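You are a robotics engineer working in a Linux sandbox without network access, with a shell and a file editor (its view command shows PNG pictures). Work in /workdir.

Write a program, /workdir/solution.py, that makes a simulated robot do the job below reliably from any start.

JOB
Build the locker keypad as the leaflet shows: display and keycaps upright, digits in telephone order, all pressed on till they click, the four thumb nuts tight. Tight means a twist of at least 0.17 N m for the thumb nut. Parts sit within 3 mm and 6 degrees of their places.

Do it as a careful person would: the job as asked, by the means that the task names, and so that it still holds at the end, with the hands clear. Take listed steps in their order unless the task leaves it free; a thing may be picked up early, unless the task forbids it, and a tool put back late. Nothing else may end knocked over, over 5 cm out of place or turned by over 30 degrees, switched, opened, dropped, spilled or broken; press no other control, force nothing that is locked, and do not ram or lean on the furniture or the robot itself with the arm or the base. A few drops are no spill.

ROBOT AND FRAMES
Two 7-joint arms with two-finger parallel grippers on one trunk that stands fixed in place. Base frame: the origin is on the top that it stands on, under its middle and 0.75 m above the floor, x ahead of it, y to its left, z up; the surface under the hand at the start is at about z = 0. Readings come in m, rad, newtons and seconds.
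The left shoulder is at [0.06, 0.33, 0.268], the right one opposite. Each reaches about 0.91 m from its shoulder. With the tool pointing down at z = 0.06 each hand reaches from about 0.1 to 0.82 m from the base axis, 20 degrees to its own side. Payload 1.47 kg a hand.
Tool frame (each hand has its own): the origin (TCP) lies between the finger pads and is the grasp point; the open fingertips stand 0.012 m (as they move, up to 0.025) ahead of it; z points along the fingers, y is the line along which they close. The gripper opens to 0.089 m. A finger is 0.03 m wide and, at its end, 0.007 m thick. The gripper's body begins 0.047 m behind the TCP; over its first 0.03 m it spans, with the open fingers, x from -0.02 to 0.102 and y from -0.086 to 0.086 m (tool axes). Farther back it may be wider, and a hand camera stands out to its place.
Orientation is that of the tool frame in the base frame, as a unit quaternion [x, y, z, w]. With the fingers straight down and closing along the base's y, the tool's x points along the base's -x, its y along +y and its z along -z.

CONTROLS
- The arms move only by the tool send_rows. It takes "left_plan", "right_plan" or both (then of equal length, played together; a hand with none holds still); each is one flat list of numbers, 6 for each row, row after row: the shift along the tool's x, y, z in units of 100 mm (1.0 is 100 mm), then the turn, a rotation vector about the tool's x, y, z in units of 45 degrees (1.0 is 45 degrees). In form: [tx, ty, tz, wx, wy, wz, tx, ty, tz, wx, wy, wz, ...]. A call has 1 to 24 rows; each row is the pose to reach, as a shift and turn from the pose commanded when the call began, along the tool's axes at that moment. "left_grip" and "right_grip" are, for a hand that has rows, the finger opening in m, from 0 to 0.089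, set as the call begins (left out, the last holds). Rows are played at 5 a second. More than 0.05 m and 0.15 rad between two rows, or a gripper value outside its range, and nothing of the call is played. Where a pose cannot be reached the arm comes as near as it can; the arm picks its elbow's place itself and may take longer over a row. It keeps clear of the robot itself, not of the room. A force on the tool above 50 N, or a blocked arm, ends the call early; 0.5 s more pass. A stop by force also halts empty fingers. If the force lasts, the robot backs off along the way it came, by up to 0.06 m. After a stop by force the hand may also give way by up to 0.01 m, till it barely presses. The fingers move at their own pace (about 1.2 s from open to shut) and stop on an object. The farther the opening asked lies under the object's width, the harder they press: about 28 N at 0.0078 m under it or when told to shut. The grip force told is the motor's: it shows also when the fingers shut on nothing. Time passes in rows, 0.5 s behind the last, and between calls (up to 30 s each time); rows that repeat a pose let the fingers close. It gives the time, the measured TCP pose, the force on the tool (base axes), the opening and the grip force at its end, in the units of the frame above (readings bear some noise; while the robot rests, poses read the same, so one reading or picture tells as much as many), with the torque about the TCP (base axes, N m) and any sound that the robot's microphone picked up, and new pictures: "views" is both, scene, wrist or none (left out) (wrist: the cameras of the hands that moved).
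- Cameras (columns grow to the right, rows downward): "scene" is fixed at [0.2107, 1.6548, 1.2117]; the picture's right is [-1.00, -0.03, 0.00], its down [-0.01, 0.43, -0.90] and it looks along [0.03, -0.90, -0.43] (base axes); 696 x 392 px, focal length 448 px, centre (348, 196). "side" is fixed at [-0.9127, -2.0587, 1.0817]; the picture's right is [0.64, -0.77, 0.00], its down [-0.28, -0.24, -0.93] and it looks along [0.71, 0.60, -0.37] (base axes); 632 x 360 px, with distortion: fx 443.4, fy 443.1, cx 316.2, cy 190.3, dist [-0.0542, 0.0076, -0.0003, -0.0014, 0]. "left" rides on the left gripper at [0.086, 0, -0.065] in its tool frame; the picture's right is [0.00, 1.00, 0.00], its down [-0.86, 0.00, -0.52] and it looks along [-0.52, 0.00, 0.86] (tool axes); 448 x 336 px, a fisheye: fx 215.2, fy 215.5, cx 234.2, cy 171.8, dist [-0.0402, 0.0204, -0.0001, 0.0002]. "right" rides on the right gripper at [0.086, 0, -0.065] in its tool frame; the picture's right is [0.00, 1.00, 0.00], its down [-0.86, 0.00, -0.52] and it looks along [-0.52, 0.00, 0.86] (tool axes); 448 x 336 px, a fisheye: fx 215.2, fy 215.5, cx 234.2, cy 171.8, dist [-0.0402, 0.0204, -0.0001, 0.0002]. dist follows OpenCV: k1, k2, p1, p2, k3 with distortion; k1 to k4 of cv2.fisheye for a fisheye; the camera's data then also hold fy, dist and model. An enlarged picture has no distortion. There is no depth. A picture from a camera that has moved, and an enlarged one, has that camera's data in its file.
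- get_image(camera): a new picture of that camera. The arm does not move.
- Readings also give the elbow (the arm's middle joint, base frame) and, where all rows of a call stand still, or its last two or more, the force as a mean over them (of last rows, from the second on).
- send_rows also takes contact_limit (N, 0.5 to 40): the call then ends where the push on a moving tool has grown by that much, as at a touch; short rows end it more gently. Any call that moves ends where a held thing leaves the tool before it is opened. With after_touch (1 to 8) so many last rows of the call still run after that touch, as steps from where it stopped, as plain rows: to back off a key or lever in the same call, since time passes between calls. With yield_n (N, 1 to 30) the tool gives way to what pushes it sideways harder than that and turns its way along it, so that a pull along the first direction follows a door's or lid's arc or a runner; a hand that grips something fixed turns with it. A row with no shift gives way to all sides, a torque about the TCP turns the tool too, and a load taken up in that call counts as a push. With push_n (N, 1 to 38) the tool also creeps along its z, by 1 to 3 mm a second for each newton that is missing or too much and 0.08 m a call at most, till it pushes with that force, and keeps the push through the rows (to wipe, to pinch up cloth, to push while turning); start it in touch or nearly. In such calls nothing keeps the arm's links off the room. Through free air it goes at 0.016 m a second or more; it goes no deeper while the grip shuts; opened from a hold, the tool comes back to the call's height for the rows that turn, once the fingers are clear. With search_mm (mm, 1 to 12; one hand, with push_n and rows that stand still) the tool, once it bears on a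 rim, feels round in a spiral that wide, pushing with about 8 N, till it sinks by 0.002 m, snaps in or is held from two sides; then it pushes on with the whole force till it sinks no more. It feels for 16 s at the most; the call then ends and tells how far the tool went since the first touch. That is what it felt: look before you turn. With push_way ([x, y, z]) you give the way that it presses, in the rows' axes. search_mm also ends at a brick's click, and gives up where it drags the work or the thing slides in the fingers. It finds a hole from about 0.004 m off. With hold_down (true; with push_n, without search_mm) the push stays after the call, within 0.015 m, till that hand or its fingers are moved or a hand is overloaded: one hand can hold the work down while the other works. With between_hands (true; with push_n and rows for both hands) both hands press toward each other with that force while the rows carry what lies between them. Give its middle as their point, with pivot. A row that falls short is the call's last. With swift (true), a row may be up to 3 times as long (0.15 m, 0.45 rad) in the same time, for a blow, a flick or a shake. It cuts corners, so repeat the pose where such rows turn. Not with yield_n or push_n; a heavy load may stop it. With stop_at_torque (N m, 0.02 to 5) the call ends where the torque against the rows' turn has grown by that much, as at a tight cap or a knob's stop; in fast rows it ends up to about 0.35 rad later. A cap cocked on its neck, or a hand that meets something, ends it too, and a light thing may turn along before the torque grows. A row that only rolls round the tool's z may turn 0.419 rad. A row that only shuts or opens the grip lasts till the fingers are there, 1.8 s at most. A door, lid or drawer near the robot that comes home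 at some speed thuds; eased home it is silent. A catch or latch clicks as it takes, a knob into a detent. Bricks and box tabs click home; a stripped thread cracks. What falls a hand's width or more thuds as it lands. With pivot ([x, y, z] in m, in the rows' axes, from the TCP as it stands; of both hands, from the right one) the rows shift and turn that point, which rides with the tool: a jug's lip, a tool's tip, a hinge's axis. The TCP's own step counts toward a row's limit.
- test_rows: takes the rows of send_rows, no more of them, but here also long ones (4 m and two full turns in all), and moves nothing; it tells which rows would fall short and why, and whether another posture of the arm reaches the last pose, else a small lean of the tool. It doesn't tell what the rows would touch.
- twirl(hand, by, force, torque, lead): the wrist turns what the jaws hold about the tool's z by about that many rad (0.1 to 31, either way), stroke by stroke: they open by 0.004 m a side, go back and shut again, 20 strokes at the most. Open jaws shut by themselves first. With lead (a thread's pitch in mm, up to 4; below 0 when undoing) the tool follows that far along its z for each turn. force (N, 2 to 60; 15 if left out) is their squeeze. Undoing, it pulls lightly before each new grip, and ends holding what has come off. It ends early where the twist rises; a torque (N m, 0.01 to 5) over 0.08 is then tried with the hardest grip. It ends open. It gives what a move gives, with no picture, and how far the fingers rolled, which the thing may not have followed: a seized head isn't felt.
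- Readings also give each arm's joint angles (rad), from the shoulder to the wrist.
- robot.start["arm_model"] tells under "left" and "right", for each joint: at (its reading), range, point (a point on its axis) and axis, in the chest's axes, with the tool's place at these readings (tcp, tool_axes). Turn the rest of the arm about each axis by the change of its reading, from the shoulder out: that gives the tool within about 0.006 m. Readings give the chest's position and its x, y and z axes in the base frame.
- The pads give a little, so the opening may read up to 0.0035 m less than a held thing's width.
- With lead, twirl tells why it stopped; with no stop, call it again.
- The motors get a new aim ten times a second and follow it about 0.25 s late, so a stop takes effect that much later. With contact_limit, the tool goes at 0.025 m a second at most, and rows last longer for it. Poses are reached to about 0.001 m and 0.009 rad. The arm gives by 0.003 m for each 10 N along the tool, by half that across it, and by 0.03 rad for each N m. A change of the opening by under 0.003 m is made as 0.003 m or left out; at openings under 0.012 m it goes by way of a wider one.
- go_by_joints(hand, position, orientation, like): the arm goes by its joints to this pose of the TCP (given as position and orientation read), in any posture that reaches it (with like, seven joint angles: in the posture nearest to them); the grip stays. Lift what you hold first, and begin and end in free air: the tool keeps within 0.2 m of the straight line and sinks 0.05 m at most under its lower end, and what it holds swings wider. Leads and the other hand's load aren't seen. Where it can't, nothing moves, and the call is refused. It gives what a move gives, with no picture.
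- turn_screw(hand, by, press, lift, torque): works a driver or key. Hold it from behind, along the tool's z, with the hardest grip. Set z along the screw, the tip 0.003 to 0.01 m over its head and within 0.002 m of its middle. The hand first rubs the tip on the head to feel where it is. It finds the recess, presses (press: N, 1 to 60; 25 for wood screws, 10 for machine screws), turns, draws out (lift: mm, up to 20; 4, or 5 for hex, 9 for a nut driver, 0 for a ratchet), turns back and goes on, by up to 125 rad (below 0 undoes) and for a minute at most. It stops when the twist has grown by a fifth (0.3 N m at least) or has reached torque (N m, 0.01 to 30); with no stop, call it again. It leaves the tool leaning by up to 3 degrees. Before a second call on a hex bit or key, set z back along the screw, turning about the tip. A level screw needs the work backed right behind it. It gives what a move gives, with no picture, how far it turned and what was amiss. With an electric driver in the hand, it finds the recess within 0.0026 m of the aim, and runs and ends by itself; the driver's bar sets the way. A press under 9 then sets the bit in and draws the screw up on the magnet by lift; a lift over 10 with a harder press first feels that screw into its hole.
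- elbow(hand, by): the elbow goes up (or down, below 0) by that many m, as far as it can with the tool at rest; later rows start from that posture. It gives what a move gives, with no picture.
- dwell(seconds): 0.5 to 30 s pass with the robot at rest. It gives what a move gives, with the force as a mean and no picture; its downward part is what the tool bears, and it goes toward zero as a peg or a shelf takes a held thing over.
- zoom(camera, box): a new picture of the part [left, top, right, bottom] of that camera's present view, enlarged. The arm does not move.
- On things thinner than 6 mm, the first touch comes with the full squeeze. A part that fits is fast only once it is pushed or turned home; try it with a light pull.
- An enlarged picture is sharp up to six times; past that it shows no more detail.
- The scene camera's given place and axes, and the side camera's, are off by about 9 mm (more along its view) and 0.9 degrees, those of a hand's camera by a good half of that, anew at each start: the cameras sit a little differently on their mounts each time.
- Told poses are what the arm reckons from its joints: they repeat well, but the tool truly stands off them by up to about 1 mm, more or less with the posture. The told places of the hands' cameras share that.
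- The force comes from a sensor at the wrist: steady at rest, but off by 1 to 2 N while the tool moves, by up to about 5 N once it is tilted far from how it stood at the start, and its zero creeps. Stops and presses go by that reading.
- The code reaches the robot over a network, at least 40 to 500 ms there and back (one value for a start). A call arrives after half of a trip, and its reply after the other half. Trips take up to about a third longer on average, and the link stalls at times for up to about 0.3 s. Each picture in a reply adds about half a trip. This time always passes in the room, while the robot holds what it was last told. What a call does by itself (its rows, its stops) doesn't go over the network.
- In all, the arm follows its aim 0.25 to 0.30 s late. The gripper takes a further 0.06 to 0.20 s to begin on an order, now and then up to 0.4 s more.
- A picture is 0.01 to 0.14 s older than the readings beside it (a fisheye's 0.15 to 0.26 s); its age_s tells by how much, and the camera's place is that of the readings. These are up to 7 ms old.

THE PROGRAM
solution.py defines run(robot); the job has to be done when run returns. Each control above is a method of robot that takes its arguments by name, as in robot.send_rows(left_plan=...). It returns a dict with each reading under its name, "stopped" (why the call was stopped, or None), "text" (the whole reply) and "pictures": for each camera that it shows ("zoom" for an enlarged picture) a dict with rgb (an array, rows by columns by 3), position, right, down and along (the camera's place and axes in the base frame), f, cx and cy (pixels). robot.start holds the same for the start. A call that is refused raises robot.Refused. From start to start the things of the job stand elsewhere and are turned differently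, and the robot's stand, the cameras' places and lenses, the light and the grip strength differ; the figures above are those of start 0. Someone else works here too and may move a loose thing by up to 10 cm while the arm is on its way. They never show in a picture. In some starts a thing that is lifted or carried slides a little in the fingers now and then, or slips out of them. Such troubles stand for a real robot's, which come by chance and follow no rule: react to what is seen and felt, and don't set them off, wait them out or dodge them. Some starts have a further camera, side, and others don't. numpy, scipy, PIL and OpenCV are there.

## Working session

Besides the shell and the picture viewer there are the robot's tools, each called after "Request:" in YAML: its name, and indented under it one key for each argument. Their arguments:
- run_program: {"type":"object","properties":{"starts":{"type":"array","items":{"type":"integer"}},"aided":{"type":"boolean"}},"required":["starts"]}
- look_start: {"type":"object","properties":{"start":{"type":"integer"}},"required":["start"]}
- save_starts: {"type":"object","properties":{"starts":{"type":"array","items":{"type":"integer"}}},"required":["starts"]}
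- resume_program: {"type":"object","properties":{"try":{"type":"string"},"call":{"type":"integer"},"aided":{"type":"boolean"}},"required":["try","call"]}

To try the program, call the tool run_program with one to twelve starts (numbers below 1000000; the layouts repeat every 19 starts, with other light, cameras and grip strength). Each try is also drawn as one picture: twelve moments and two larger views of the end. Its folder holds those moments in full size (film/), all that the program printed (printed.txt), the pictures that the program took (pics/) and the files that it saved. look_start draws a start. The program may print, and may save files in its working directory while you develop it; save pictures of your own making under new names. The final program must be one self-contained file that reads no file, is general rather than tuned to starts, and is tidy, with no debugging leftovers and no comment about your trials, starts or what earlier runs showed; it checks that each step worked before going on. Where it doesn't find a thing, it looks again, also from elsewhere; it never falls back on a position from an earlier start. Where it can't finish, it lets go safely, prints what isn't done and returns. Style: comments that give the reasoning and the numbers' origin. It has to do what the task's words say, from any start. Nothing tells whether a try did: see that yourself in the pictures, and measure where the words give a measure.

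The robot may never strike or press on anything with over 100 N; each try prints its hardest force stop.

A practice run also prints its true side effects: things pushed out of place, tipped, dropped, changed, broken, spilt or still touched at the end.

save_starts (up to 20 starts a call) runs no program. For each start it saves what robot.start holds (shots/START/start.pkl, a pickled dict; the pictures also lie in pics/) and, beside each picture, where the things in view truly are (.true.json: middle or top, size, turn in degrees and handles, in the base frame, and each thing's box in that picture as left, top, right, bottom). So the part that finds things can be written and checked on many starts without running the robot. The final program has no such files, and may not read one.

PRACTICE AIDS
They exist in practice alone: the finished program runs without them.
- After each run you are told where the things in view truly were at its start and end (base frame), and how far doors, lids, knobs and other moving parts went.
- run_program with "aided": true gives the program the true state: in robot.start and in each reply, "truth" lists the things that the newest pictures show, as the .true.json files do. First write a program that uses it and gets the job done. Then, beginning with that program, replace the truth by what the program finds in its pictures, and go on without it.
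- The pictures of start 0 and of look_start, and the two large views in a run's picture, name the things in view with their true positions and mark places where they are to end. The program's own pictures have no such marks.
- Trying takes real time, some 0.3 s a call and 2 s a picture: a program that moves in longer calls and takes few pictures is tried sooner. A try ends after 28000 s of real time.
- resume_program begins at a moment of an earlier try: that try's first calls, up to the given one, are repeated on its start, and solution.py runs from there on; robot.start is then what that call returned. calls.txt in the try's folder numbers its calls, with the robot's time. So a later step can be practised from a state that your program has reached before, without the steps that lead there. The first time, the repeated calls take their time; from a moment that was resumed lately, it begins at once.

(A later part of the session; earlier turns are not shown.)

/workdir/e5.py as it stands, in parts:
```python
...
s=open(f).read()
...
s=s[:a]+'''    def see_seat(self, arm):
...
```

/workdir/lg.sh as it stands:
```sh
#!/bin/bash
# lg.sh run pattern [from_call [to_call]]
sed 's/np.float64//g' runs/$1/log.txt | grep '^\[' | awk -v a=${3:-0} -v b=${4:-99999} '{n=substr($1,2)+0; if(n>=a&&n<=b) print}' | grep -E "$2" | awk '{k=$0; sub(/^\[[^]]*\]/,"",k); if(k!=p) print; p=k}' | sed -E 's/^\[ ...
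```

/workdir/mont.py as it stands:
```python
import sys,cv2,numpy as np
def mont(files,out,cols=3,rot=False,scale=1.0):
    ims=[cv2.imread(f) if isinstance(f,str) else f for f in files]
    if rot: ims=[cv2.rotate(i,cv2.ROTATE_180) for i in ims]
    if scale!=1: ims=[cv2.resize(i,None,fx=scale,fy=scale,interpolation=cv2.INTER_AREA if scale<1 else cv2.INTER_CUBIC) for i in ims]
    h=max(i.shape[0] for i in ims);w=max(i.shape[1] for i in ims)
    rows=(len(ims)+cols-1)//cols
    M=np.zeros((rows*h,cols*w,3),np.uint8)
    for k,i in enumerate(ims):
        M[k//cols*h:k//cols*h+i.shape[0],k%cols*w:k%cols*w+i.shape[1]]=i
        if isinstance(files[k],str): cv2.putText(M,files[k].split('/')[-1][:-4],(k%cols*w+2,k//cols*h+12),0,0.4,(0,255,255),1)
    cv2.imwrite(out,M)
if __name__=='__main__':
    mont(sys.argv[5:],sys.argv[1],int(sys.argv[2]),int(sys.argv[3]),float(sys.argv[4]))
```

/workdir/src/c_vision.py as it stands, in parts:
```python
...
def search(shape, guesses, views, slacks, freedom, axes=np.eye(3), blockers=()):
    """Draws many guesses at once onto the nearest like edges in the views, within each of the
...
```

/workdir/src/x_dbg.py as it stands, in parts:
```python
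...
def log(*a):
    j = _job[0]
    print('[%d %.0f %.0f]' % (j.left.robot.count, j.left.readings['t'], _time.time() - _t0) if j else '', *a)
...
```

Request:
run_program:
  starts: [95,96,97,99,102,103,106,107,109,110,111,112]

```text
start 95: the program ran to its end; ended at 1790 s after 862 calls; force stops 0; side effects: none; picture: runs/039_start95/film.png
truly, at the start (base frame, m): grey keypad housing middle [0.331, -0.008, 0.032], turned 83.0 degrees; green circuit board middle [0.36, -0.21, 0.025], turned -90.0 degrees; front plate middle [0.37, 0.215, 0.035], turned -90.0 degrees; display middle [0.541, 0.369, 0.021], turned -131.0 degrees; thumb nut middle [0.258, 0.369, 0.02], turned 10.0 degrees; thumb nut middle [0.344, 0.328, 0.02], turned 161.0 degrees; thumb nut middle [0.333, 0.429, 0.02], turned -45.0 degrees; one keycap middle [0.373, -0.412, 0.02], turned -75.0 degrees; two keycap middle [0.229, -0.49, 0.014], turned 40.0 degrees; three keycap middle [0.539, -0.465, 0.02], turned -111.0 degrees; four keycap middle [0.188, -0.181, 0.015], turned -85.0 degrees; five keycap middle [0.534, -0.397, 0.02], turned -163.0 degrees; six keycap middle [0.311, -0.443, 0.02], turned -4.0 degrees; seven keycap middle [0.21, -0.435, 0.02], turned 119.0 degrees; eight keycap middle [0.544, -0.311, 0.02], turned 40.0 degrees; nine keycap middle [0.396, -0.325, 0.02], turned -85.0 degrees
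truly, at the end (base frame, m): grey keypad housing middle [0.33, -0.006, 0.032], turned 83.0 degrees; green circuit board middle [0.337, -0.008, 0.037], turned 83.0 degrees; front plate middle [0.338, -0.007, 0.053], turned 83.0 degrees; display middle [0.244, 0.004, 0.035], turned 83.0 degrees; thumb nut middle [0.466, -0.09, 0.048], turned 59.0 degrees; thumb nut middle [0.194, -0.056, 0.048], turned 136.0 degrees; thumb nut middle [0.21, 0.075, 0.048], turned 143.0 degrees; one keycap middle [0.292, -0.046, 0.051], turned 83.0 degrees; two keycap middle [0.297, -0.003, 0.051], turned 83.0 degrees; three keycap middle [0.303, 0.041, 0.051], turned 83.0 degrees; four keycap middle [0.336, -0.052, 0.051], turned 83.0 degrees; five keycap middle [0.341, -0.008, 0.051], turned 83.0 degrees; six keycap middle [0.347, 0.035, 0.051], turned 83.0 degrees; seven keycap middle [0.379, -0.058, 0.051], turned 83.0 degrees; eight keycap middle [0.385, -0.014, 0.051], turned 83.0 degrees; nine keycap middle [0.39, 0.03, 0.051], turned 83.0 degrees
END [] 1790.0

start 96: the program ran to its end; ended at 1649 s after 838 calls; force stops 0; side effects: none; picture: runs/039_start96/film.png
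truly, at the start (base frame, m): grey keypad housing middle [0.37, 0.18, 0.032], turned -90.0 degrees; green circuit board middle [0.36, -0.01, 0.025], turned -90.0 degrees; front plate middle [0.37, 0.415, 0.035], turned -90.0 degrees; display middle [0.472, 0.611, 0.021], turned 130.0 degrees; thumb nut middle [0.161, 0.454, 0.008], turned -119.0 degrees; thumb nut middle [0.164, 0.503, 0.008], turned -39.0 degrees; thumb nut middle [0.312, 0.579, 0.02], turned -97.0 degrees; thumb nut middle [0.16, 0.61, 0.008], turned 115.0 degrees; one keycap middle [0.374, -0.134, 0.02], turned 31.0 degrees; two keycap middle [0.176, -0.272, 0.008], turned 5.0 degrees; three keycap middle [0.532, -0.076, 0.02], turned 170.0 degrees; four keycap middle [0.317, -0.164, 0.02], turned 115.0 degrees; five keycap middle [0.55, -0.215, 0.02], turned 82.0 degrees; six keycap middle [0.204, -0.223, 0.02], turned 105.0 degrees; seven keycap middle [0.275, -0.289, 0.008], turned -78.0 degrees; eight keycap middle [0.445, -0.171, 0.02], turned -74.0 degrees
truly, at the end (base frame, m): grey keypad housing middle [0.37, 0.181, 0.032], turned -90.0 degrees; green circuit board middle [0.362, 0.181, 0.037], turned -90.0 degrees; front plate middle [0.363, 0.181, 0.053], turned -90.0 degrees; display middle [0.456, 0.18, 0.035], turned -90.0 degrees; thumb nut middle [0.225, 0.115, 0.048], turned 107.0 degrees; thumb nut middle [0.499, 0.246, 0.048], turned 162.0 degrees; thumb nut middle [0.412, 0.146, 0.053], turned 145.0 degrees; thumb nut middle [0.499, 0.114, 0.048], turned -23.0 degrees; one keycap middle [0.374, -0.134, 0.02], turned 31.0 degrees; two keycap middle [0.176, -0.272, 0.008], turned 5.0 degrees; three keycap middle [0.532, -0.076, 0.02], turned 170.0 degrees; four keycap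 middle [0.317, -0.164, 0.02], turned 115.0 degrees; five keycap middle [0.55, -0.215, 0.02], turned 82.0 degrees; six keycap middle [0.204, -0.223, 0.02], turned 105.0 degrees; seven keycap middle [0.275, -0.289, 0.008], turned -78.0 degrees; eight keycap middle [0.445, -0.171, 0.02], turned -74.0 degrees
END [('thumb nut', 1), ('keycap', 12)] 1649.1

start 97: the program ran to its end; ended at 1771 s after 839 calls; force stops 0; side effects: none; picture: runs/039_start97/film.png
truly, at the start (base frame, m): grey keypad housing middle [0.37, 0.08, 0.032], turned -90.0 degrees; green circuit board middle [0.36, -0.11, 0.025], turned -90.0 degrees; front plate middle [0.37, 0.315, 0.035], turned -90.0 degrees; display middle [0.524, 0.542, 0.019], turned -141.0 degrees; thumb nut middle [0.19, 0.301, 0.01], turned 89.0 degrees; thumb nut middle [0.184, 0.361, 0.008], turned 61.0 degrees; thumb nut middle [0.308, 0.201, 0.02], turned -113.0 degrees; thumb nut middle [0.213, 0.452, 0.02], turned 76.0 degrees; one keycap middle [0.428, -0.294, 0.02], turned -41.0 degrees; two keycap middle [0.171, -0.187, 0.008], turned 175.0 degrees; three keycap middle [0.543, -0.238, 0.02], turned 63.0 degrees; four keycap middle [0.249, -0.388, 0.008], turned 94.0 degrees; five keycap middle [0.436, -0.361, 0.02], turned 168.0 degrees; six keycap middle [0.306, -0.378, 0.017], turned 19.0 degrees; seven keycap middle [0.168, 0.034, 0.008], turned -52.0 degrees; eight keycap middle [0.49, -0.303, 0.02], turned -77.0 degrees
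truly, at the end (base frame, m): grey keypad housing middle [0.366, 0.08, 0.032], turned -92.0 degrees; green circuit board middle [0.357, 0.079, 0.037], turned -92.0 degrees; front plate middle [0.357, 0.08, 0.053], turned -92.0 degrees; display middle [0.451, 0.077, 0.035], turned -92.0 degrees; thumb nut middle [0.223, 0.15, 0.048], turned 73.0 degrees; thumb nut middle [0.219, 0.018, 0.048], turned -43.0 degrees; thumb nut middle [0.497, 0.142, 0.048], turned 5.0 degrees; thumb nut middle [0.493, 0.01, 0.048], turned 36.0 degrees; one keycap middle [0.398, 0.122, 0.051], turned -92.0 degrees; two keycap middle [0.397, 0.078, 0.051], turned -92.0 degrees; three keycap middle [0.396, 0.034, 0.051], turned -92.0 degrees; four keycap middle [0.354, 0.123, 0.051], turned -91.0 degrees; five keycap middle [0.353, 0.079, 0.051], turned -92.0 degrees; six keycap middle [0.352, 0.035, 0.051], turned -92.0 degrees; seven keycap middle [0.31, 0.125, 0.051], turned -92.0 degrees; eight keycap middle [0.309, 0.081, 0.051], turned -92.0 degrees
END [] 1770.5

start 99: the program ran to its end; ended at 1453 s after 684 calls; force stops 0; side effects: none; picture: runs/039_start99/film.png
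truly, at the start (base frame, m): grey keypad housing middle [0.37, 0.18, 0.032], turned -90.0 degrees; green circuit board middle [0.36, -0.01, 0.025], turned -90.0 degrees; front plate middle [0.37, 0.415, 0.035], turned -90.0 degrees; display middle [0.568, 0.569, 0.021], turned -83.0 degrees; thumb nut middle [0.164, 0.27, 0.008], turned -168.0 degrees; thumb nut middle [0.178, 0.415, 0.008], turned -132.0 degrees; thumb nut middle [0.174, 0.487, 0.008], turned -70.0 degrees; thumb nut middle [0.162, 0.599, 0.008], turned -96.0 degrees; one keycap middle [0.535, -0.125, 0.02], turned 155.0 degrees; two keycap middle [0.224, -0.203, 0.02], turned 116.0 degrees; three keycap middle [0.36, -0.252, 0.02], turned 44.0 degrees; four keycap middle [0.184, -0.042, 0.015], turned -44.0 degrees; five keycap middle [0.512, -0.191, 0.02], turned 145.0 degrees; six keycap middle [0.171, -0.179, 0.008], turned 95.0 degrees; seven keycap middle [0.275, -0.288, 0.008], turned 175.0 degrees; eight keycap middle [0.547, -0.285, 0.014], turned 170.0 degrees
truly, at the end (base frame, m): grey keypad housing middle [0.37, 0.18, 0.032], turned -90.0 degrees; green circuit board middle [0.362, 0.181, 0.037], turned -90.0 degrees; front plate middle [0.37, 0.415, 0.035], turned -90.0 degrees; display middle [0.386, 0.189, 0.047], turned -88.0 degrees; thumb nut middle [0.164, 0.27, 0.008], turned -168.0 degrees; thumb nut middle [0.178, 0.415, 0.008], turned -132.0 degrees; thumb nut middle [0.174, 0.487, 0.008], turned -70.0 degrees; thumb nut middle [0.162, 0.599, 0.008], turned -96.0 degrees; one keycap middle [0.535, -0.125, 0.02], turned 155.0 degrees; two keycap middle [0.224, -0.203, 0.02], turned 116.0 degrees; three keycap middle [0.36, -0.252, 0.02], turned 44.0 degrees; four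 keycap middle [0.184, -0.042, 0.015], turned -44.0 degrees; five keycap middle [0.512, -0.191, 0.02], turned 145.0 degrees; six keycap middle [0.171, -0.179, 0.008], turned 95.0 degrees; seven keycap middle [0.275, -0.288, 0.008], turned 175.0 degrees; eight keycap middle [0.547, -0.285, 0.014], turned 170.0 degrees
END [('display', 1), ('front plate', 1), ('thumb nut', 4), ('keycap', 12)] 1452.8

start 102: the program ran to its end; ended at 2671 s after 1358 calls; force stops 0; side effects: none; picture: runs/039_start102/film.png
truly, at the start (base frame, m): grey keypad housing middle [0.37, -0.02, 0.032], turned -90.0 degrees; green circuit board middle [0.36, -0.21, 0.025], turned -90.0 degrees; front plate middle [0.37, 0.215, 0.035], turned -90.0 degrees; display middle [0.404, 0.376, 0.021], turned 80.0 degrees; thumb nut middle [0.301, 0.403, 0.02], turned -160.0 degrees; thumb nut middle [0.322, 0.349, 0.02], turned 109.0 degrees; thumb nut middle [0.162, 0.221, 0.008], turned -110.0 degrees; thumb nut middle [0.175, 0.354, 0.008], turned -17.0 degrees; one keycap middle [0.489, -0.361, 0.02], turned -79.0 degrees; two keycap middle [0.179, -0.377, 0.008], turned 95.0 degrees; three keycap middle [0.422, -0.489, 0.008], turned 154.0 degrees; four keycap middle [0.207, -0.44, 0.02], turned -169.0 degrees; five keycap middle [0.414, -0.325, 0.02], turned -113.0 degrees; six keycap middle [0.307, -0.335, 0.02], turned 162.0 degrees; seven keycap middle [0.207, -0.32, 0.02], turned -127.0 degrees; eight keycap middle [0.566, -0.325, 0.02], turned -151.0 degrees
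truly, at the end (base frame, m): grey keypad housing middle [0.368, -0.019, 0.032], turned -90.0 degrees; green circuit board middle [0.359, -0.02, 0.037], turned -90.0 degrees; front plate middle [0.36, -0.019, 0.053], turned -90.0 degrees; display middle [0.453, -0.02, 0.035], turned -90.0 degrees; thumb nut middle [0.497, -0.085, 0.048], turned 121.0 degrees; thumb nut middle [0.497, 0.047, 0.048], turned -37.0 degrees; thumb nut middle [0.223, -0.086, 0.048], turned -167.0 degrees; thumb nut middle [0.223, 0.046, 0.048], turned -81.0 degrees; one keycap middle [0.399, 0.024, 0.051], turned -89.0 degrees; two keycap middle [0.399, -0.02, 0.051], turned -90.0 degrees; three keycap middle [0.532, -0.018, 0.037], turned -87.0 degrees; four keycap middle [0.355, 0.024, 0.051], turned -90.0 degrees; five keycap middle [0.355, -0.02, 0.051], turned -90.0 degrees; six keycap middle [0.355, -0.064, 0.051], turned -90.0 degrees; seven keycap middle [0.311, 0.024, 0.051], turned -90.0 degrees; eight keycap middle [0.311, -0.02, 0.051], turned -90.0 degrees
END [('keycap', 1)] 2670.9

start 103: the program ran to its end; ended at 1449 s after 835 calls; force stops 0; side effects: none; picture: runs/039_start103/film.png
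truly, at the start (base frame, m): grey keypad housing middle [0.345, 0.214, 0.032], turned 94.0 degrees; green circuit board middle [0.36, -0.01, 0.025], turned -90.0 degrees; front plate middle [0.37, 0.415, 0.035], turned -90.0 degrees; display middle [0.402, 0.582, 0.021], turned -152.0 degrees; thumb nut middle [0.167, 0.55, 0.008], turned -5.0 degrees; thumb nut middle [0.173, 0.477, 0.008], turned -44.0 degrees; thumb nut middle [0.259, 0.534, 0.02], turned -19.0 degrees; thumb nut middle [0.249, 0.61, 0.02], turned -144.0 degrees; one keycap middle [0.396, -0.184, 0.02], turned -85.0 degrees; two keycap middle [0.196, -0.286, 0.008], turned 7.0 degrees; three keycap middle [0.464, -0.125, 0.02], turned -87.0 degrees; four keycap middle [0.318, -0.179, 0.02], turned -64.0 degrees; five keycap middle [0.54, -0.153, 0.02], turned -166.0 degrees; six keycap middle [0.32, -0.113, 0.02], turned 166.0 degrees; seven keycap middle [0.18, -0.133, 0.008], turned -107.0 degrees; eight keycap middle [0.529, -0.087, 0.02], turned 136.0 degrees
truly, at the end (base frame, m): grey keypad housing middle [0.336, 0.204, 0.032], turned 94.0 degrees; green circuit board middle [0.344, 0.204, 0.037], turned 94.0 degrees; front plate middle [0.345, 0.204, 0.053], turned 94.0 degrees; display middle [0.25, 0.197, 0.035], turned 94.0 degrees; thumb nut middle [0.203, 0.26, 0.048], turned 37.0 degrees; thumb nut middle [0.476, 0.28, 0.048], turned 92.0 degrees; thumb nut middle [0.213, 0.128, 0.048], turned -26.0 degrees; thumb nut middle [0.486, 0.149, 0.048], turned -51.0 degrees; one keycap middle [0.307, 0.157, 0.051], turned 95.0 degrees; two keycap middle [0.304, 0.201, 0.051], turned 94.0 degrees; three keycap middle [0.301, 0.245, 0.051], turned 94.0 degrees; four keycap middle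 [0.351, 0.16, 0.051], turned 94.0 degrees; five keycap middle [0.348, 0.204, 0.051], turned 94.0 degrees; six keycap middle [0.344, 0.248, 0.051], turned 94.0 degrees; seven keycap middle [0.395, 0.163, 0.051], turned 94.0 degrees; eight keycap middle [0.392, 0.207, 0.051], turned 95.0 degrees
END [] 1448.6

start 106: the program ran to its end; ended at 1472 s after 830 calls; force stops 0; side effects: none; picture: runs/039_start106/film.png
truly, at the start (base frame, m): grey keypad housing middle [0.37, 0.08, 0.032], turned -90.0 degrees; green circuit board middle [0.36, -0.11, 0.025], turned -90.0 degrees; front plate middle [0.37, 0.315, 0.035], turned -90.0 degrees; display middle [0.521, 0.477, 0.021], turned 21.0 degrees; thumb nut middle [0.157, 0.525, 0.008], turned 94.0 degrees; thumb nut middle [0.21, 0.431, 0.02], turned -153.0 degrees; thumb nut middle [0.296, 0.546, 0.008], turned 144.0 degrees; thumb nut middle [0.325, 0.449, 0.02], turned 116.0 degrees; one keycap middle [0.557, -0.281, 0.02], turned 25.0 degrees; two keycap middle [0.184, -0.208, 0.015], turned -137.0 degrees; three keycap middle [0.509, -0.173, 0.02], turned -177.0 degrees; four keycap middle [0.205, -0.274, 0.02], turned -157.0 degrees; five keycap middle [0.5, -0.365, 0.02], turned -172.0 degrees; six keycap middle [0.257, -0.326, 0.02], turned -80.0 degrees; seven keycap middle [0.321, -0.305, 0.02], turned -144.0 degrees; eight keycap middle [0.403, -0.39, 0.008], turned 117.0 degrees
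truly, at the end (base frame, m): grey keypad housing middle [0.368, 0.079, 0.032], turned -89.0 degrees; green circuit board middle [0.359, 0.079, 0.037], turned -89.0 degrees; front plate middle [0.359, 0.08, 0.053], turned -89.0 degrees; display middle [0.453, 0.08, 0.035], turned -89.0 degrees; thumb nut middle [0.224, 0.012, 0.048], turned -159.0 degrees; thumb nut middle [0.222, 0.144, 0.048], turned 96.0 degrees; thumb nut middle [0.498, 0.015, 0.048], turned 76.0 degrees; thumb nut middle [0.496, 0.147, 0.048], turned -86.0 degrees; one keycap middle [0.399, 0.123, 0.051], turned -89.0 degrees; two keycap middle [0.399, 0.079, 0.051], turned -89.0 degrees; three keycap middle [0.4, 0.035, 0.051], turned -89.0 degrees; four keycap middle [0.355, 0.123, 0.051], turned -89.0 degrees; five keycap middle [0.355, 0.079, 0.051], turned -89.0 degrees; six keycap middle [0.356, 0.035, 0.051], turned -90.0 degrees; seven keycap middle [0.311, 0.122, 0.051], turned -89.0 degrees; eight keycap middle [0.311, 0.078, 0.051], turned -89.0 degrees
END [] 1472.4

start 107: the program ran to its end; ended at 1501 s after 872 calls; force stops 0; side effects: none; picture: runs/039_start107/film.png
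truly, at the start (base frame, m): grey keypad housing middle [0.37, 0.18, 0.032], turned -90.0 degrees; green circuit board middle [0.36, -0.01, 0.025], turned -90.0 degrees; front plate middle [0.37, 0.415, 0.035], turned -90.0 degrees; display middle [0.513, 0.644, 0.018], turned 117.0 degrees; thumb nut middle [0.177, 0.36, 0.008], turned 25.0 degrees; thumb nut middle [0.17, 0.61, 0.008], turned -118.0 degrees; thumb nut middle [0.184, 0.453, 0.008], turned -22.0 degrees; thumb nut middle [0.281, 0.595, 0.02], turned 66.0 degrees; one keycap middle [0.465, -0.121, 0.02], turned -48.0 degrees; two keycap middle [0.188, -0.059, 0.015], turned 93.0 degrees; three keycap middle [0.57, -0.063, 0.02], turned 147.0 degrees; four keycap middle [0.282, -0.195, 0.02], turned -6.0 degrees; five keycap middle [0.474, -0.29, 0.008], turned 94.0 degrees; six keycap middle [0.169, 0.13, 0.008], turned 94.0 degrees; seven keycap middle [0.264, -0.135, 0.02], turned -41.0 degrees; eight keycap middle [0.517, -0.129, 0.02], turned 115.0 degrees
truly, at the end (base frame, m): grey keypad housing middle [0.367, 0.175, 0.032], turned -88.0 degrees; green circuit board middle [0.359, 0.175, 0.037], turned -88.0 degrees; front plate middle [0.36, 0.174, 0.053], turned -88.0 degrees; display middle [0.453, 0.178, 0.035], turned -88.0 degrees; thumb nut middle [0.225, 0.104, 0.048], turned -44.0 degrees; thumb nut middle [0.22, 0.236, 0.048], turned -87.0 degrees; thumb nut middle [0.499, 0.114, 0.048], turned -176.0 degrees; thumb nut middle [0.494, 0.246, 0.048], turned 125.0 degrees; one keycap middle [0.397, 0.22, 0.051], turned -88.0 degrees; two keycap middle [0.399, 0.176, 0.051], turned -87.0 degrees; three keycap middle [0.401, 0.132, 0.051], turned -88.0 degrees; four keycap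 middle [0.353, 0.218, 0.051], turned -88.0 degrees; five keycap middle [0.355, 0.174, 0.051], turned -88.0 degrees; six keycap middle [0.357, 0.13, 0.051], turned -88.0 degrees; seven keycap middle [0.309, 0.217, 0.051], turned -88.0 degrees; eight keycap middle [0.311, 0.173, 0.051], turned -88.0 degrees
END [] 1500.9

start 109: the program ran to its end; ended at 1619 s after 859 calls; force stops 0; side effects: none; picture: runs/039_start109/film.png
truly, at the start (base frame, m): grey keypad housing middle [0.37, -0.02, 0.032], turned -90.0 degrees; green circuit board middle [0.36, -0.21, 0.025], turned -90.0 degrees; front plate middle [0.37, 0.215, 0.035], turned -90.0 degrees; display middle [0.385, 0.432, 0.021], turned -98.0 degrees; thumb nut middle [0.166, 0.188, 0.008], turned 139.0 degrees; thumb nut middle [0.178, 0.138, 0.008], turned 119.0 degrees; thumb nut middle [0.202, 0.369, 0.02], turned 2.0 degrees; thumb nut middle [0.332, 0.344, 0.02], turned 111.0 degrees; one keycap middle [0.555, -0.35, 0.02], turned -103.0 degrees; two keycap middle [0.284, -0.391, 0.02], turned 171.0 degrees; three keycap middle [0.514, -0.446, 0.02], turned 83.0 degrees; four keycap middle [0.177, -0.419, 0.014], turned 81.0 degrees; five keycap middle [0.382, -0.316, 0.02], turned -61.0 degrees; six keycap middle [0.215, -0.319, 0.02], turned 48.0 degrees; seven keycap middle [0.328, -0.325, 0.02], turned -87.0 degrees; eight keycap middle [0.489, -0.38, 0.02], turned 79.0 degrees
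truly, at the end (base frame, m): grey keypad housing middle [0.366, -0.016, 0.032], turned -92.0 degrees; green circuit board middle [0.357, -0.017, 0.037], turned -92.0 degrees; front plate middle [0.358, -0.016, 0.053], turned -92.0 degrees; display middle [0.451, -0.02, 0.035], turned -92.0 degrees; thumb nut middle [0.219, -0.077, 0.048], turned 80.0 degrees; thumb nut middle [0.223, 0.055, 0.048], turned -148.0 degrees; thumb nut middle [0.492, -0.087, 0.048], turned 176.0 degrees; thumb nut middle [0.497, 0.045, 0.048], turned -115.0 degrees; one keycap middle [0.399, 0.026, 0.051], turned -92.0 degrees; two keycap middle [0.397, -0.018, 0.051], turned -92.0 degrees; three keycap middle [0.396, -0.062, 0.051], turned -92.0 degrees; four keycap middle [0.355, 0.028, 0.051], turned -92.0 degrees; five keycap middle [0.353, -0.016, 0.051], turned -92.0 degrees; six keycap middle [0.352, -0.06, 0.051], turned -92.0 degrees; seven keycap middle [0.311, 0.029, 0.051], turned -92.0 degrees; eight keycap middle [0.309, -0.015, 0.051], turned -92.0 degrees
END [] 1618.5

start 110: the program ran to its end; ended at 1794 s after 959 calls; force stops 0; side effects: none; picture: runs/039_start110/film.png
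truly, at the start (base frame, m): grey keypad housing middle [0.37, -0.07, 0.032], turned -90.0 degrees; green circuit board middle [0.36, -0.26, 0.025], turned -90.0 degrees; front plate middle [0.37, 0.165, 0.035], turned -90.0 degrees; display middle [0.505, 0.362, 0.021], turned 107.0 degrees; thumb nut middle [0.19, 0.316, 0.01], turned 143.0 degrees; thumb nut middle [0.166, 0.226, 0.008], turned 163.0 degrees; thumb nut middle [0.264, 0.349, 0.02], turned -150.0 degrees; thumb nut middle [0.171, 0.377, 0.008], turned 166.0 degrees; one keycap middle [0.527, -0.467, 0.02], turned -173.0 degrees; two keycap middle [0.242, -0.362, 0.02], turned 169.0 degrees; three keycap middle [0.403, -0.47, 0.02], turned 78.0 degrees; four keycap middle [0.17, -0.438, 0.008], turned 105.0 degrees; five keycap middle [0.525, -0.317, 0.02], turned -178.0 degrees; six keycap middle [0.293, -0.374, 0.02], turned 92.0 degrees; seven keycap middle [0.19, -0.277, 0.015], turned 93.0 degrees; eight keycap middle [0.544, -0.516, 0.02], turned -119.0 degrees
truly, at the end (base frame, m): grey keypad housing middle [0.369, -0.067, 0.032], turned -90.0 degrees; green circuit board middle [0.36, -0.068, 0.037], turned -90.0 degrees; front plate middle [0.361, -0.068, 0.053], turned -90.0 degrees; display middle [0.454, -0.067, 0.035], turned -90.0 degrees; thumb nut middle [0.498, -0.001, 0.048], turned 43.0 degrees; thumb nut middle [0.224, -0.002, 0.048], turned -103.0 degrees; thumb nut middle [0.224, -0.134, 0.048], turned -108.0 degrees; thumb nut middle [0.498, -0.133, 0.048], turned 8.0 degrees; one keycap middle [0.4, -0.024, 0.051], turned -90.0 degrees; two keycap middle [0.4, -0.068, 0.051], turned -90.0 degrees; three keycap middle [0.401, -0.112, 0.051], turned -90.0 degrees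; four keycap middle [0.356, -0.024, 0.051], turned -90.0 degrees; five keycap middle [0.356, -0.068, 0.051], turned -89.0 degrees; six keycap middle [0.357, -0.112, 0.051], turned -90.0 degrees; seven keycap middle [0.312, -0.024, 0.051], turned -90.0 degrees; eight keycap middle [0.312, -0.068, 0.051], turned -90.0 degrees
END [] 1794.4

start 111: the program ran to its end; ended at 1706 s after 963 calls; force stops 0; side effects: none; picture: runs/039_start111/film.png
truly, at the start (base frame, m): grey keypad housing middle [0.37, 0.18, 0.032], turned -90.0 degrees; green circuit board middle [0.36, -0.01, 0.025], turned -90.0 degrees; front plate middle [0.37, 0.415, 0.035], turned -90.0 degrees; display middle [0.485, 0.583, 0.021], turned 9.0 degrees; thumb nut middle [0.183, 0.516, 0.008], turned 128.0 degrees; thumb nut middle [0.208, 0.666, 0.008], turned 0.0 degrees; thumb nut middle [0.167, 0.446, 0.008], turned 55.0 degrees; thumb nut middle [0.267, 0.644, 0.008], turned -84.0 degrees; one keycap middle [0.444, -0.168, 0.02], turned -156.0 degrees; two keycap middle [0.235, -0.156, 0.02], turned 89.0 degrees; three keycap middle [0.559, -0.194, 0.02], turned -6.0 degrees; four keycap middle [0.169, -0.264, 0.008], turned -81.0 degrees; five keycap middle [0.404, -0.223, 0.02], turned 56.0 degrees; six keycap middle [0.186, -0.065, 0.015], turned 167.0 degrees; seven keycap middle [0.344, -0.181, 0.02], turned 32.0 degrees; eight keycap middle [0.534, -0.142, 0.02], turned -116.0 degrees
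truly, at the end (base frame, m): grey keypad housing middle [0.367, 0.174, 0.032], turned -89.0 degrees; green circuit board middle [0.359, 0.173, 0.037], turned -89.0 degrees; front plate middle [0.36, 0.174, 0.053], turned -88.0 degrees; display middle [0.453, 0.175, 0.035], turned -89.0 degrees; thumb nut middle [0.224, 0.104, 0.048], turned 56.0 degrees; thumb nut middle [0.498, 0.111, 0.048], turned 35.0 degrees; thumb nut middle [0.221, 0.236, 0.048], turned -90.0 degrees; thumb nut middle [0.495, 0.243, 0.048], turned 47.0 degrees; one keycap middle [0.397, 0.218, 0.051], turned -89.0 degrees; two keycap middle [0.399, 0.174, 0.051], turned -89.0 degrees; three keycap middle [0.4, 0.13, 0.051], turned -89.0 degrees; four keycap middle [0.353, 0.217, 0.051], turned -89.0 degrees; five keycap middle [0.355, 0.173, 0.051], turned -89.0 degrees; six keycap middle [0.356, 0.129, 0.051], turned -89.0 degrees; seven keycap middle [0.31, 0.215, 0.051], turned -88.0 degrees; eight keycap middle [0.311, 0.171, 0.051], turned -88.0 degrees
END [] 1705.5

start 112: the program ran to its end; ended at 1396 s after 764 calls; force stops 0; side effects: none; picture: runs/039_start112/film.png
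truly, at the start (base frame, m): grey keypad housing middle [0.37, 0.08, 0.032], turned -90.0 degrees; green circuit board middle [0.36, -0.11, 0.025], turned -90.0 degrees; front plate middle [0.37, 0.315, 0.035], turned -90.0 degrees; display middle [0.425, 0.54, 0.019], turned 109.0 degrees; thumb nut middle [0.278, 0.545, 0.008], turned -40.0 degrees; thumb nut middle [0.206, 0.488, 0.02], turned -175.0 degrees; thumb nut middle [0.323, 0.486, 0.02], turned 135.0 degrees; thumb nut middle [0.207, 0.433, 0.02], turned 61.0 degrees; one keycap middle [0.545, -0.331, 0.02], turned -59.0 degrees; two keycap middle [0.19, -0.311, 0.015], turned -1.0 degrees; three keycap middle [0.377, -0.3, 0.02], turned -115.0 degrees; four keycap middle [0.179, -0.147, 0.008], turned 93.0 degrees; five keycap middle [0.536, -0.17, 0.02], turned 74.0 degrees; six keycap middle [0.18, -0.073, 0.014], turned -108.0 degrees; seven keycap middle [0.31, -0.266, 0.02], turned -136.0 degrees; eight keycap middle [0.478, -0.341, 0.02], turned 69.0 degrees
truly, at the end (base frame, m): grey keypad housing middle [0.37, 0.081, 0.032], turned -90.0 degrees; green circuit board middle [0.362, 0.08, 0.037], turned -90.0 degrees; front plate middle [0.361, 0.08, 0.053], turned -90.0 degrees; display middle [0.456, 0.081, 0.035], turned -90.0 degrees; thumb nut middle [0.499, 0.015, 0.048], turned -105.0 degrees; thumb nut middle [0.225, 0.014, 0.048], turned 167.0 degrees; thumb nut middle [0.498, 0.147, 0.048], turned -144.0 degrees; thumb nut middle [0.224, 0.146, 0.048], turned -65.0 degrees; one keycap middle [0.402, 0.124, 0.051], turned -90.0 degrees; two keycap middle [0.402, 0.08, 0.051], turned -89.0 degrees; three keycap middle [0.402, 0.036, 0.051], turned -90.0 degrees; four keycap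 middle [0.358, 0.124, 0.051], turned -89.0 degrees; five keycap middle [0.358, 0.08, 0.051], turned -89.0 degrees; six keycap middle [0.358, 0.036, 0.051], turned -90.0 degrees; seven keycap middle [0.314, 0.124, 0.051], turned -90.0 degrees; eight keycap middle [0.314, 0.08, 0.051], turned -90.0 degrees
END [] 1396.5
```

```bash
cd /workdir; for s in 95 97 103 106 107 109 110 111 112; do echo $s; W=150 ./lg.sh 039_start$s 'TROUBLE|HEARD|AGAIN|DOUBT|DROP'; done; echo; W=150 ./lg.sh 039_start96 'TROUBLE|HEARD|AGAIN|DOUBT|DROP|=====|rummage|grips' 150 | head -60
```

```text
95
[76] TROUBLE the circuit board is not rightly in the fingers 
97
[782] TROUBLE the right arm was stopped in row 7 (right hand): the held thing left the tool; the commanded pose is now the measured one 
103
[68] TROUBLE the circuit board is not where it was 
106
[511] TROUBLE a finger met something on its way to the keycap 
107
[29] TROUBLE the front plate was not found 
[64] TROUBLE the left camera saw too little of the front plate 
109
110
[73] TROUBLE the circuit board is not where it was 
[201] TROUBLE the thumb nut is not where it was 
[233] TROUBLE the left arm was stopped in row 7 (left hand): the held thing left the tool; the commanded pose is now the measured one 
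[435] DOUBT
111
[140] TROUBLE the left arm was stopped in row 6 (left hand): the held thing left the tool; the commanded pose is now the measured one 
[312] TROUBLE the thumb nut is not rightly in the fingers 
112

[152] ===== thumb nut left (310.06 576.57 16.00 | yaw 3.11 lean 0.00 0.00)
[159] grips [(0.1), (0.1), (0.1), (0.2), (0.2), (0.3), (0.4), (0.4)]
[170] DROP n (449.81 164.41 99.84 | yaw 129.47 lean -0.02 0.14)
[172] TROUBLE dropped on purpose 
[202] rummage None 0.5
[214] rummage (406.11 157.42 53.38 | yaw 122.59 lean -83.14 -34.87) 0.6168031601548393
[232] ===== thumb nut left (406.11 157.42 53.38 | yaw 122.59 lean -83.14 -34.87)
[238] grips [(10.7), (11.4), (11.4), (11.6), (13.6), (13.7), (13.8), (13.9)]
[245] TROUBLE the thumb nut is not rightly in the fingers 
[274] rummage None 0.5
[304] ===== thumb nut left (164.41 502.74 16.00 | yaw 2.22 lean 0.00 0.00)
[310] grips [(1.6), (1.7), (1.8), (1.8), (2.0), (2.0), (2.4), (2.7)]
[369] ===== thumb nut left (160.49 609.10 16.00 | yaw 12.33 lean 0.00 0.00)
[376] grips [(0.1), (0.1), (0.1), (0.2), (0.2), (0.3), (0.4), (0.5)]
[434] ===== thumb nut left (160.27 453.98 8.73 | yaw 19.30 lean 0.60 0.05)
[440] grips [(7.9), (8.3), (8.5), (9.8), (9.9), (10.1), (10.8), (10.9)]
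[485] TROUBLE no loose thumb nut is to be seen 
[513] rummage None 0.5
[543] TROUBLE no loose thumb nut is to be seen 
[569] rummage None 0.5
[599] TROUBLE no loose thumb nut is to be seen 
[625] rummage None 0.5
[637] rummage (412.04 88.22 22.54 | yaw 94.62 lean -105.07 0.44) 0.5141160555465863
[655] ===== thumb nut left (412.04 88.22 22.54 | yaw 94.62 lean -105.07 0.44)
[661] grips [(14.1), (15.8), (16.7), (16.7), (18.3), (18.4), (18.4), (19.1)]
[664] TROUBLE the thumb nut is not where it was 
[693] rummage None 0.5
[723] TROUBLE no loose thumb nut is to be seen 
[749] rummage None 0.5
[779] TROUBLE no loose thumb nut is to be seen 
[806] rummage None 0.5
[836] TROUBLE no loose thumb nut is to be seen 
```

```bash
cd /workdir && W=150 ./lg.sh 039_start99 'TROUBLE|HEARD|AGAIN|DOUBT|DROP|=====|rummage|examine' 90 | head -40; echo;  W=150 ./lg.sh 039_start102 'TROUBLE|HEARD|AGAIN|DOUBT|DROP|rummage' 90 | head -50
```

```text
[93] ===== display left (567.46 568.61 16.00 | yaw 6.91 lean 0.00 0.00)
[102] examine display (568.01 569.04 19.99 | yaw 6.97 lean 0.20 0.16) 0.87 2
[112] DROP d (401.73 196.74 85.07 | yaw -0.41 lean 0.25 0.34)
[114] TROUBLE dropped on purpose 
[144] rummage None 0.5
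[210] TROUBLE no loose display is to be seen 
[238] rummage None 0.5
[304] TROUBLE no loose display is to be seen 
[330] rummage None 0.5
[348] rummage (384.03 187.56 54.01 | yaw -177.20 lean -5.80 -26.42) 0.5380037421360637
[396] ===== display left (384.03 187.56 54.01 | yaw -177.20 lean -5.80 -26.42)
[402] examine display (385.01 188.66 48.77 | yaw 1.04 lean 4.02 -26.94) 0.48 2
[405] examine display (384.92 188.20 51.31 | yaw -177.18 lean -8.89 -28.90) 0.44 3
[405] TROUBLE the display is not where it was 
[431] rummage None 0.5
[497] TROUBLE no loose display is to be seen 
[524] rummage None 0.5
[590] TROUBLE no loose display is to be seen 
[616] rummage None 0.5
[682] TROUBLE no loose display is to be seen 

[175] DROP n (378.64 -49.95 100.32 | yaw 122.42 lean -0.23 -0.25)
[177] TROUBLE dropped on purpose 
[213] rummage None 0.5
[225] rummage (379.16 -50.56 50.23 | yaw 14.07 lean 0.05 0.04) 0.6982624362796113
[604] DROP c (478.96 -13.26 102.26 | yaw 0.17 lean 0.20 0.25)
[606] TROUBLE dropped on purpose 
[638] rummage None 0.5
[991] TROUBLE no loose keycap is to be seen 
[1021] rummage None 0.5
[1045] rummage (464.85 -46.09 57.21 | yaw -0.30 lean -0.28 78.89) 0.5500218845174001
[1060] TROUBLE the keycap is not where it was 
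[1088] rummage None 0.5
[1118] TROUBLE no loose keycap is to be seen 
[1147] rummage None 0.5
[1177] TROUBLE no loose keycap is to be seen 
[1206] rummage None 0.5
[1236] TROUBLE no loose keycap is to be seen 
[1265] rummage None 0.5
[1295] TROUBLE no loose keycap is to be seen 
[1324] rummage None 0.5
[1354] TROUBLE no loose keycap is to be seen 
```

```bash
cd /workdir && python3 mont.py m.png 6 0 0.46 $(ls runs/039_start96/o*search.jpg | sed -n '5,8p;17,24p') $(ls runs/039_start99/o*search.jpg | sed -n '5,10p')  $(ls runs/039_start102/o*search.jpg | sed -n '21,24p;33,34p')
```

```text
(no output)
```

View /workdir/m.png

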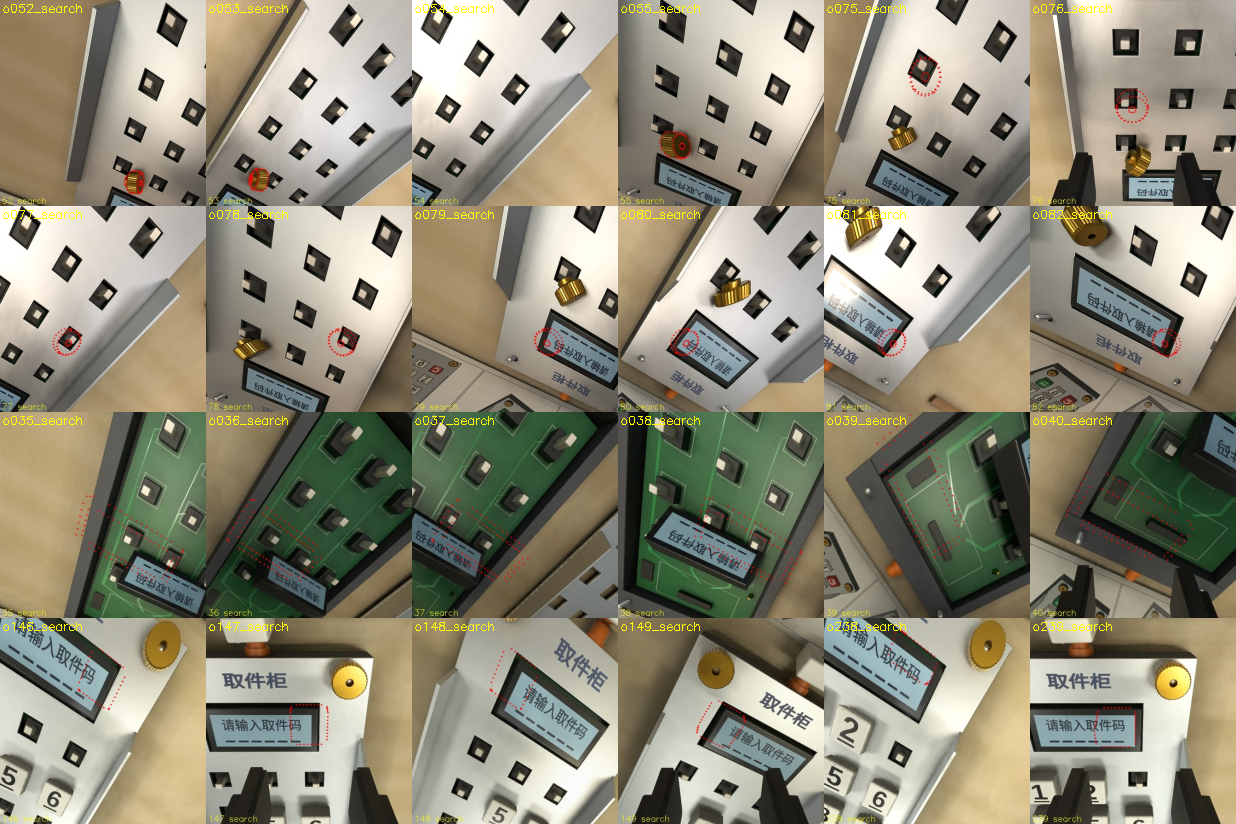

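```bash
cd /workdir && cat > t51.py <<'E'
import glob,re
n=0
for f in sorted(glob.glob('runs/03[3-9]_*/log.txt')):
    L=[l for l in open(f) if l.startswith('[')]
    n+=1
    for i,l in enumerate(L):
        if 'TROUBLE' in l and ('rightly' in l or 'left the tool' in l):
            j=i-1
            while j>0 and not re.search(r'gripped|hold \(.*->|rel \(|set down',L[j]): j-=1
            k=j
            while k>0 and 'gripped' not in L[k]: k-=1
            c=lambda s:int(s[1:].split()[0])
            print(f[5:-8],c(l),'calls since grip',c(l)-c(L[k]),'|',l.split('TROUBLE')[1][5:45].strip(),'|',re.sub(r'^\[[^]]*\]','',L[j]).strip()[:18], L[k].split()[4])
print(n)
E
python3 t51.py
```

```text
034_start1 203 calls since grip 0 | thumb nut is not rightly in the fingers | gripped 0.0 [-0.66 0.0
034_start2 189 calls since grip 0 | thumb nut is not rightly in the fingers | gripped 0.0 [ 0.4  0.0
034_start34 304 calls since grip 0 | thumb nut is not rightly in the fingers | gripped 0.0 [-0.41 0.0
034_start38 1195 calls since grip 1 | left arm was stopped in row 7 (left hand | gripped 0.0243 [ 0 0.0243
034_start38 1353 calls since grip 1 | left arm was stopped in row 6 (left hand | gripped 0.0243 [-0 0.0243
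034_start45 792 calls since grip 1 | left arm was stopped in row 5 (left hand | gripped 0.0245 [-0 0.0245
034_start45 850 calls since grip 1 | left arm was stopped in row 3 (left hand | gripped 0.0238 [-0 0.0238
034_start45 989 calls since grip 1 | left arm was stopped in row 7 (left hand | gripped 0.0248 [-0 0.0248
034_start50 1047 calls since grip 1 | left arm was stopped in row 5 (left hand | gripped 0.0248 [-0 0.0248
034_start54 169 calls since grip 1 | left arm was stopped in row 6 (left hand | gripped 0.0252 [ 0 0.0252
034_start9 114 calls since grip 4 | left arm was stopped in row 7 (left hand | hold (0.3 0.0 21.8 0.04
037_start57 136 calls since grip 1 | left arm was stopped in row 6 (left hand | gripped 0.0028 [-0 0.0028
037_start57 332 calls since grip 1 | left arm was stopped in row 5 (left hand | gripped 0.0244 [0. 0.0244
037_start60 225 calls since grip 1 | left arm was stopped in row 7 (left hand | gripped 0.024 [-0. 0.024
037_start63 340 calls since grip 1 | right arm was stopped in row 5 (right ha | gripped 0.0399 [-0 0.0399
037_start67 271 calls since grip 1 | left arm was stopped in row 5 (left hand | gripped 0.0248 [ 0 0.0248
037_start75 108 calls since grip 4 | left arm was stopped in row 7 (left hand | hold (-0.8 0.0 25. 0.04
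038_start84 139 calls since grip 6 | front plate is not rightly in the finger | hold (-0.0 83.4 28 0.0026
038_start89 78 calls since grip 4 | circuit board is not rightly in the fing | hold (-0.2 -4.0 26 0.016
038_start89 319 calls since grip 1 | right arm was stopped in row 7 (right ha | gripped 0.0241 [-0 0.0241
038_start94 460 calls since grip 0 | thumb nut is not rightly in the fingers | gripped 0.0 [ 0.09 0.0
039_start110 233 calls since grip 1 | left arm was stopped in row 7 (left hand | gripped 0.0248 [0. 0.0248
039_start111 140 calls since grip 1 | left arm was stopped in row 6 (left hand | gripped 0.0027 [-0 0.0027
039_start111 312 calls since grip 0 | thumb nut is not rightly in the fingers | gripped 0.0 [-0.06 0.0
039_start95 76 calls since grip 1 | circuit board is not rightly in the fing | gripped 0.0158 [ 0 0.0158
039_start96 245 calls since grip 0 | thumb nut is not rightly in the fingers | gripped 0.0 [-0.01 0.0
039_start97 782 calls since grip 1 | right arm was stopped in row 7 (right ha | gripped 0.0279 [-0 0.0279
54
```

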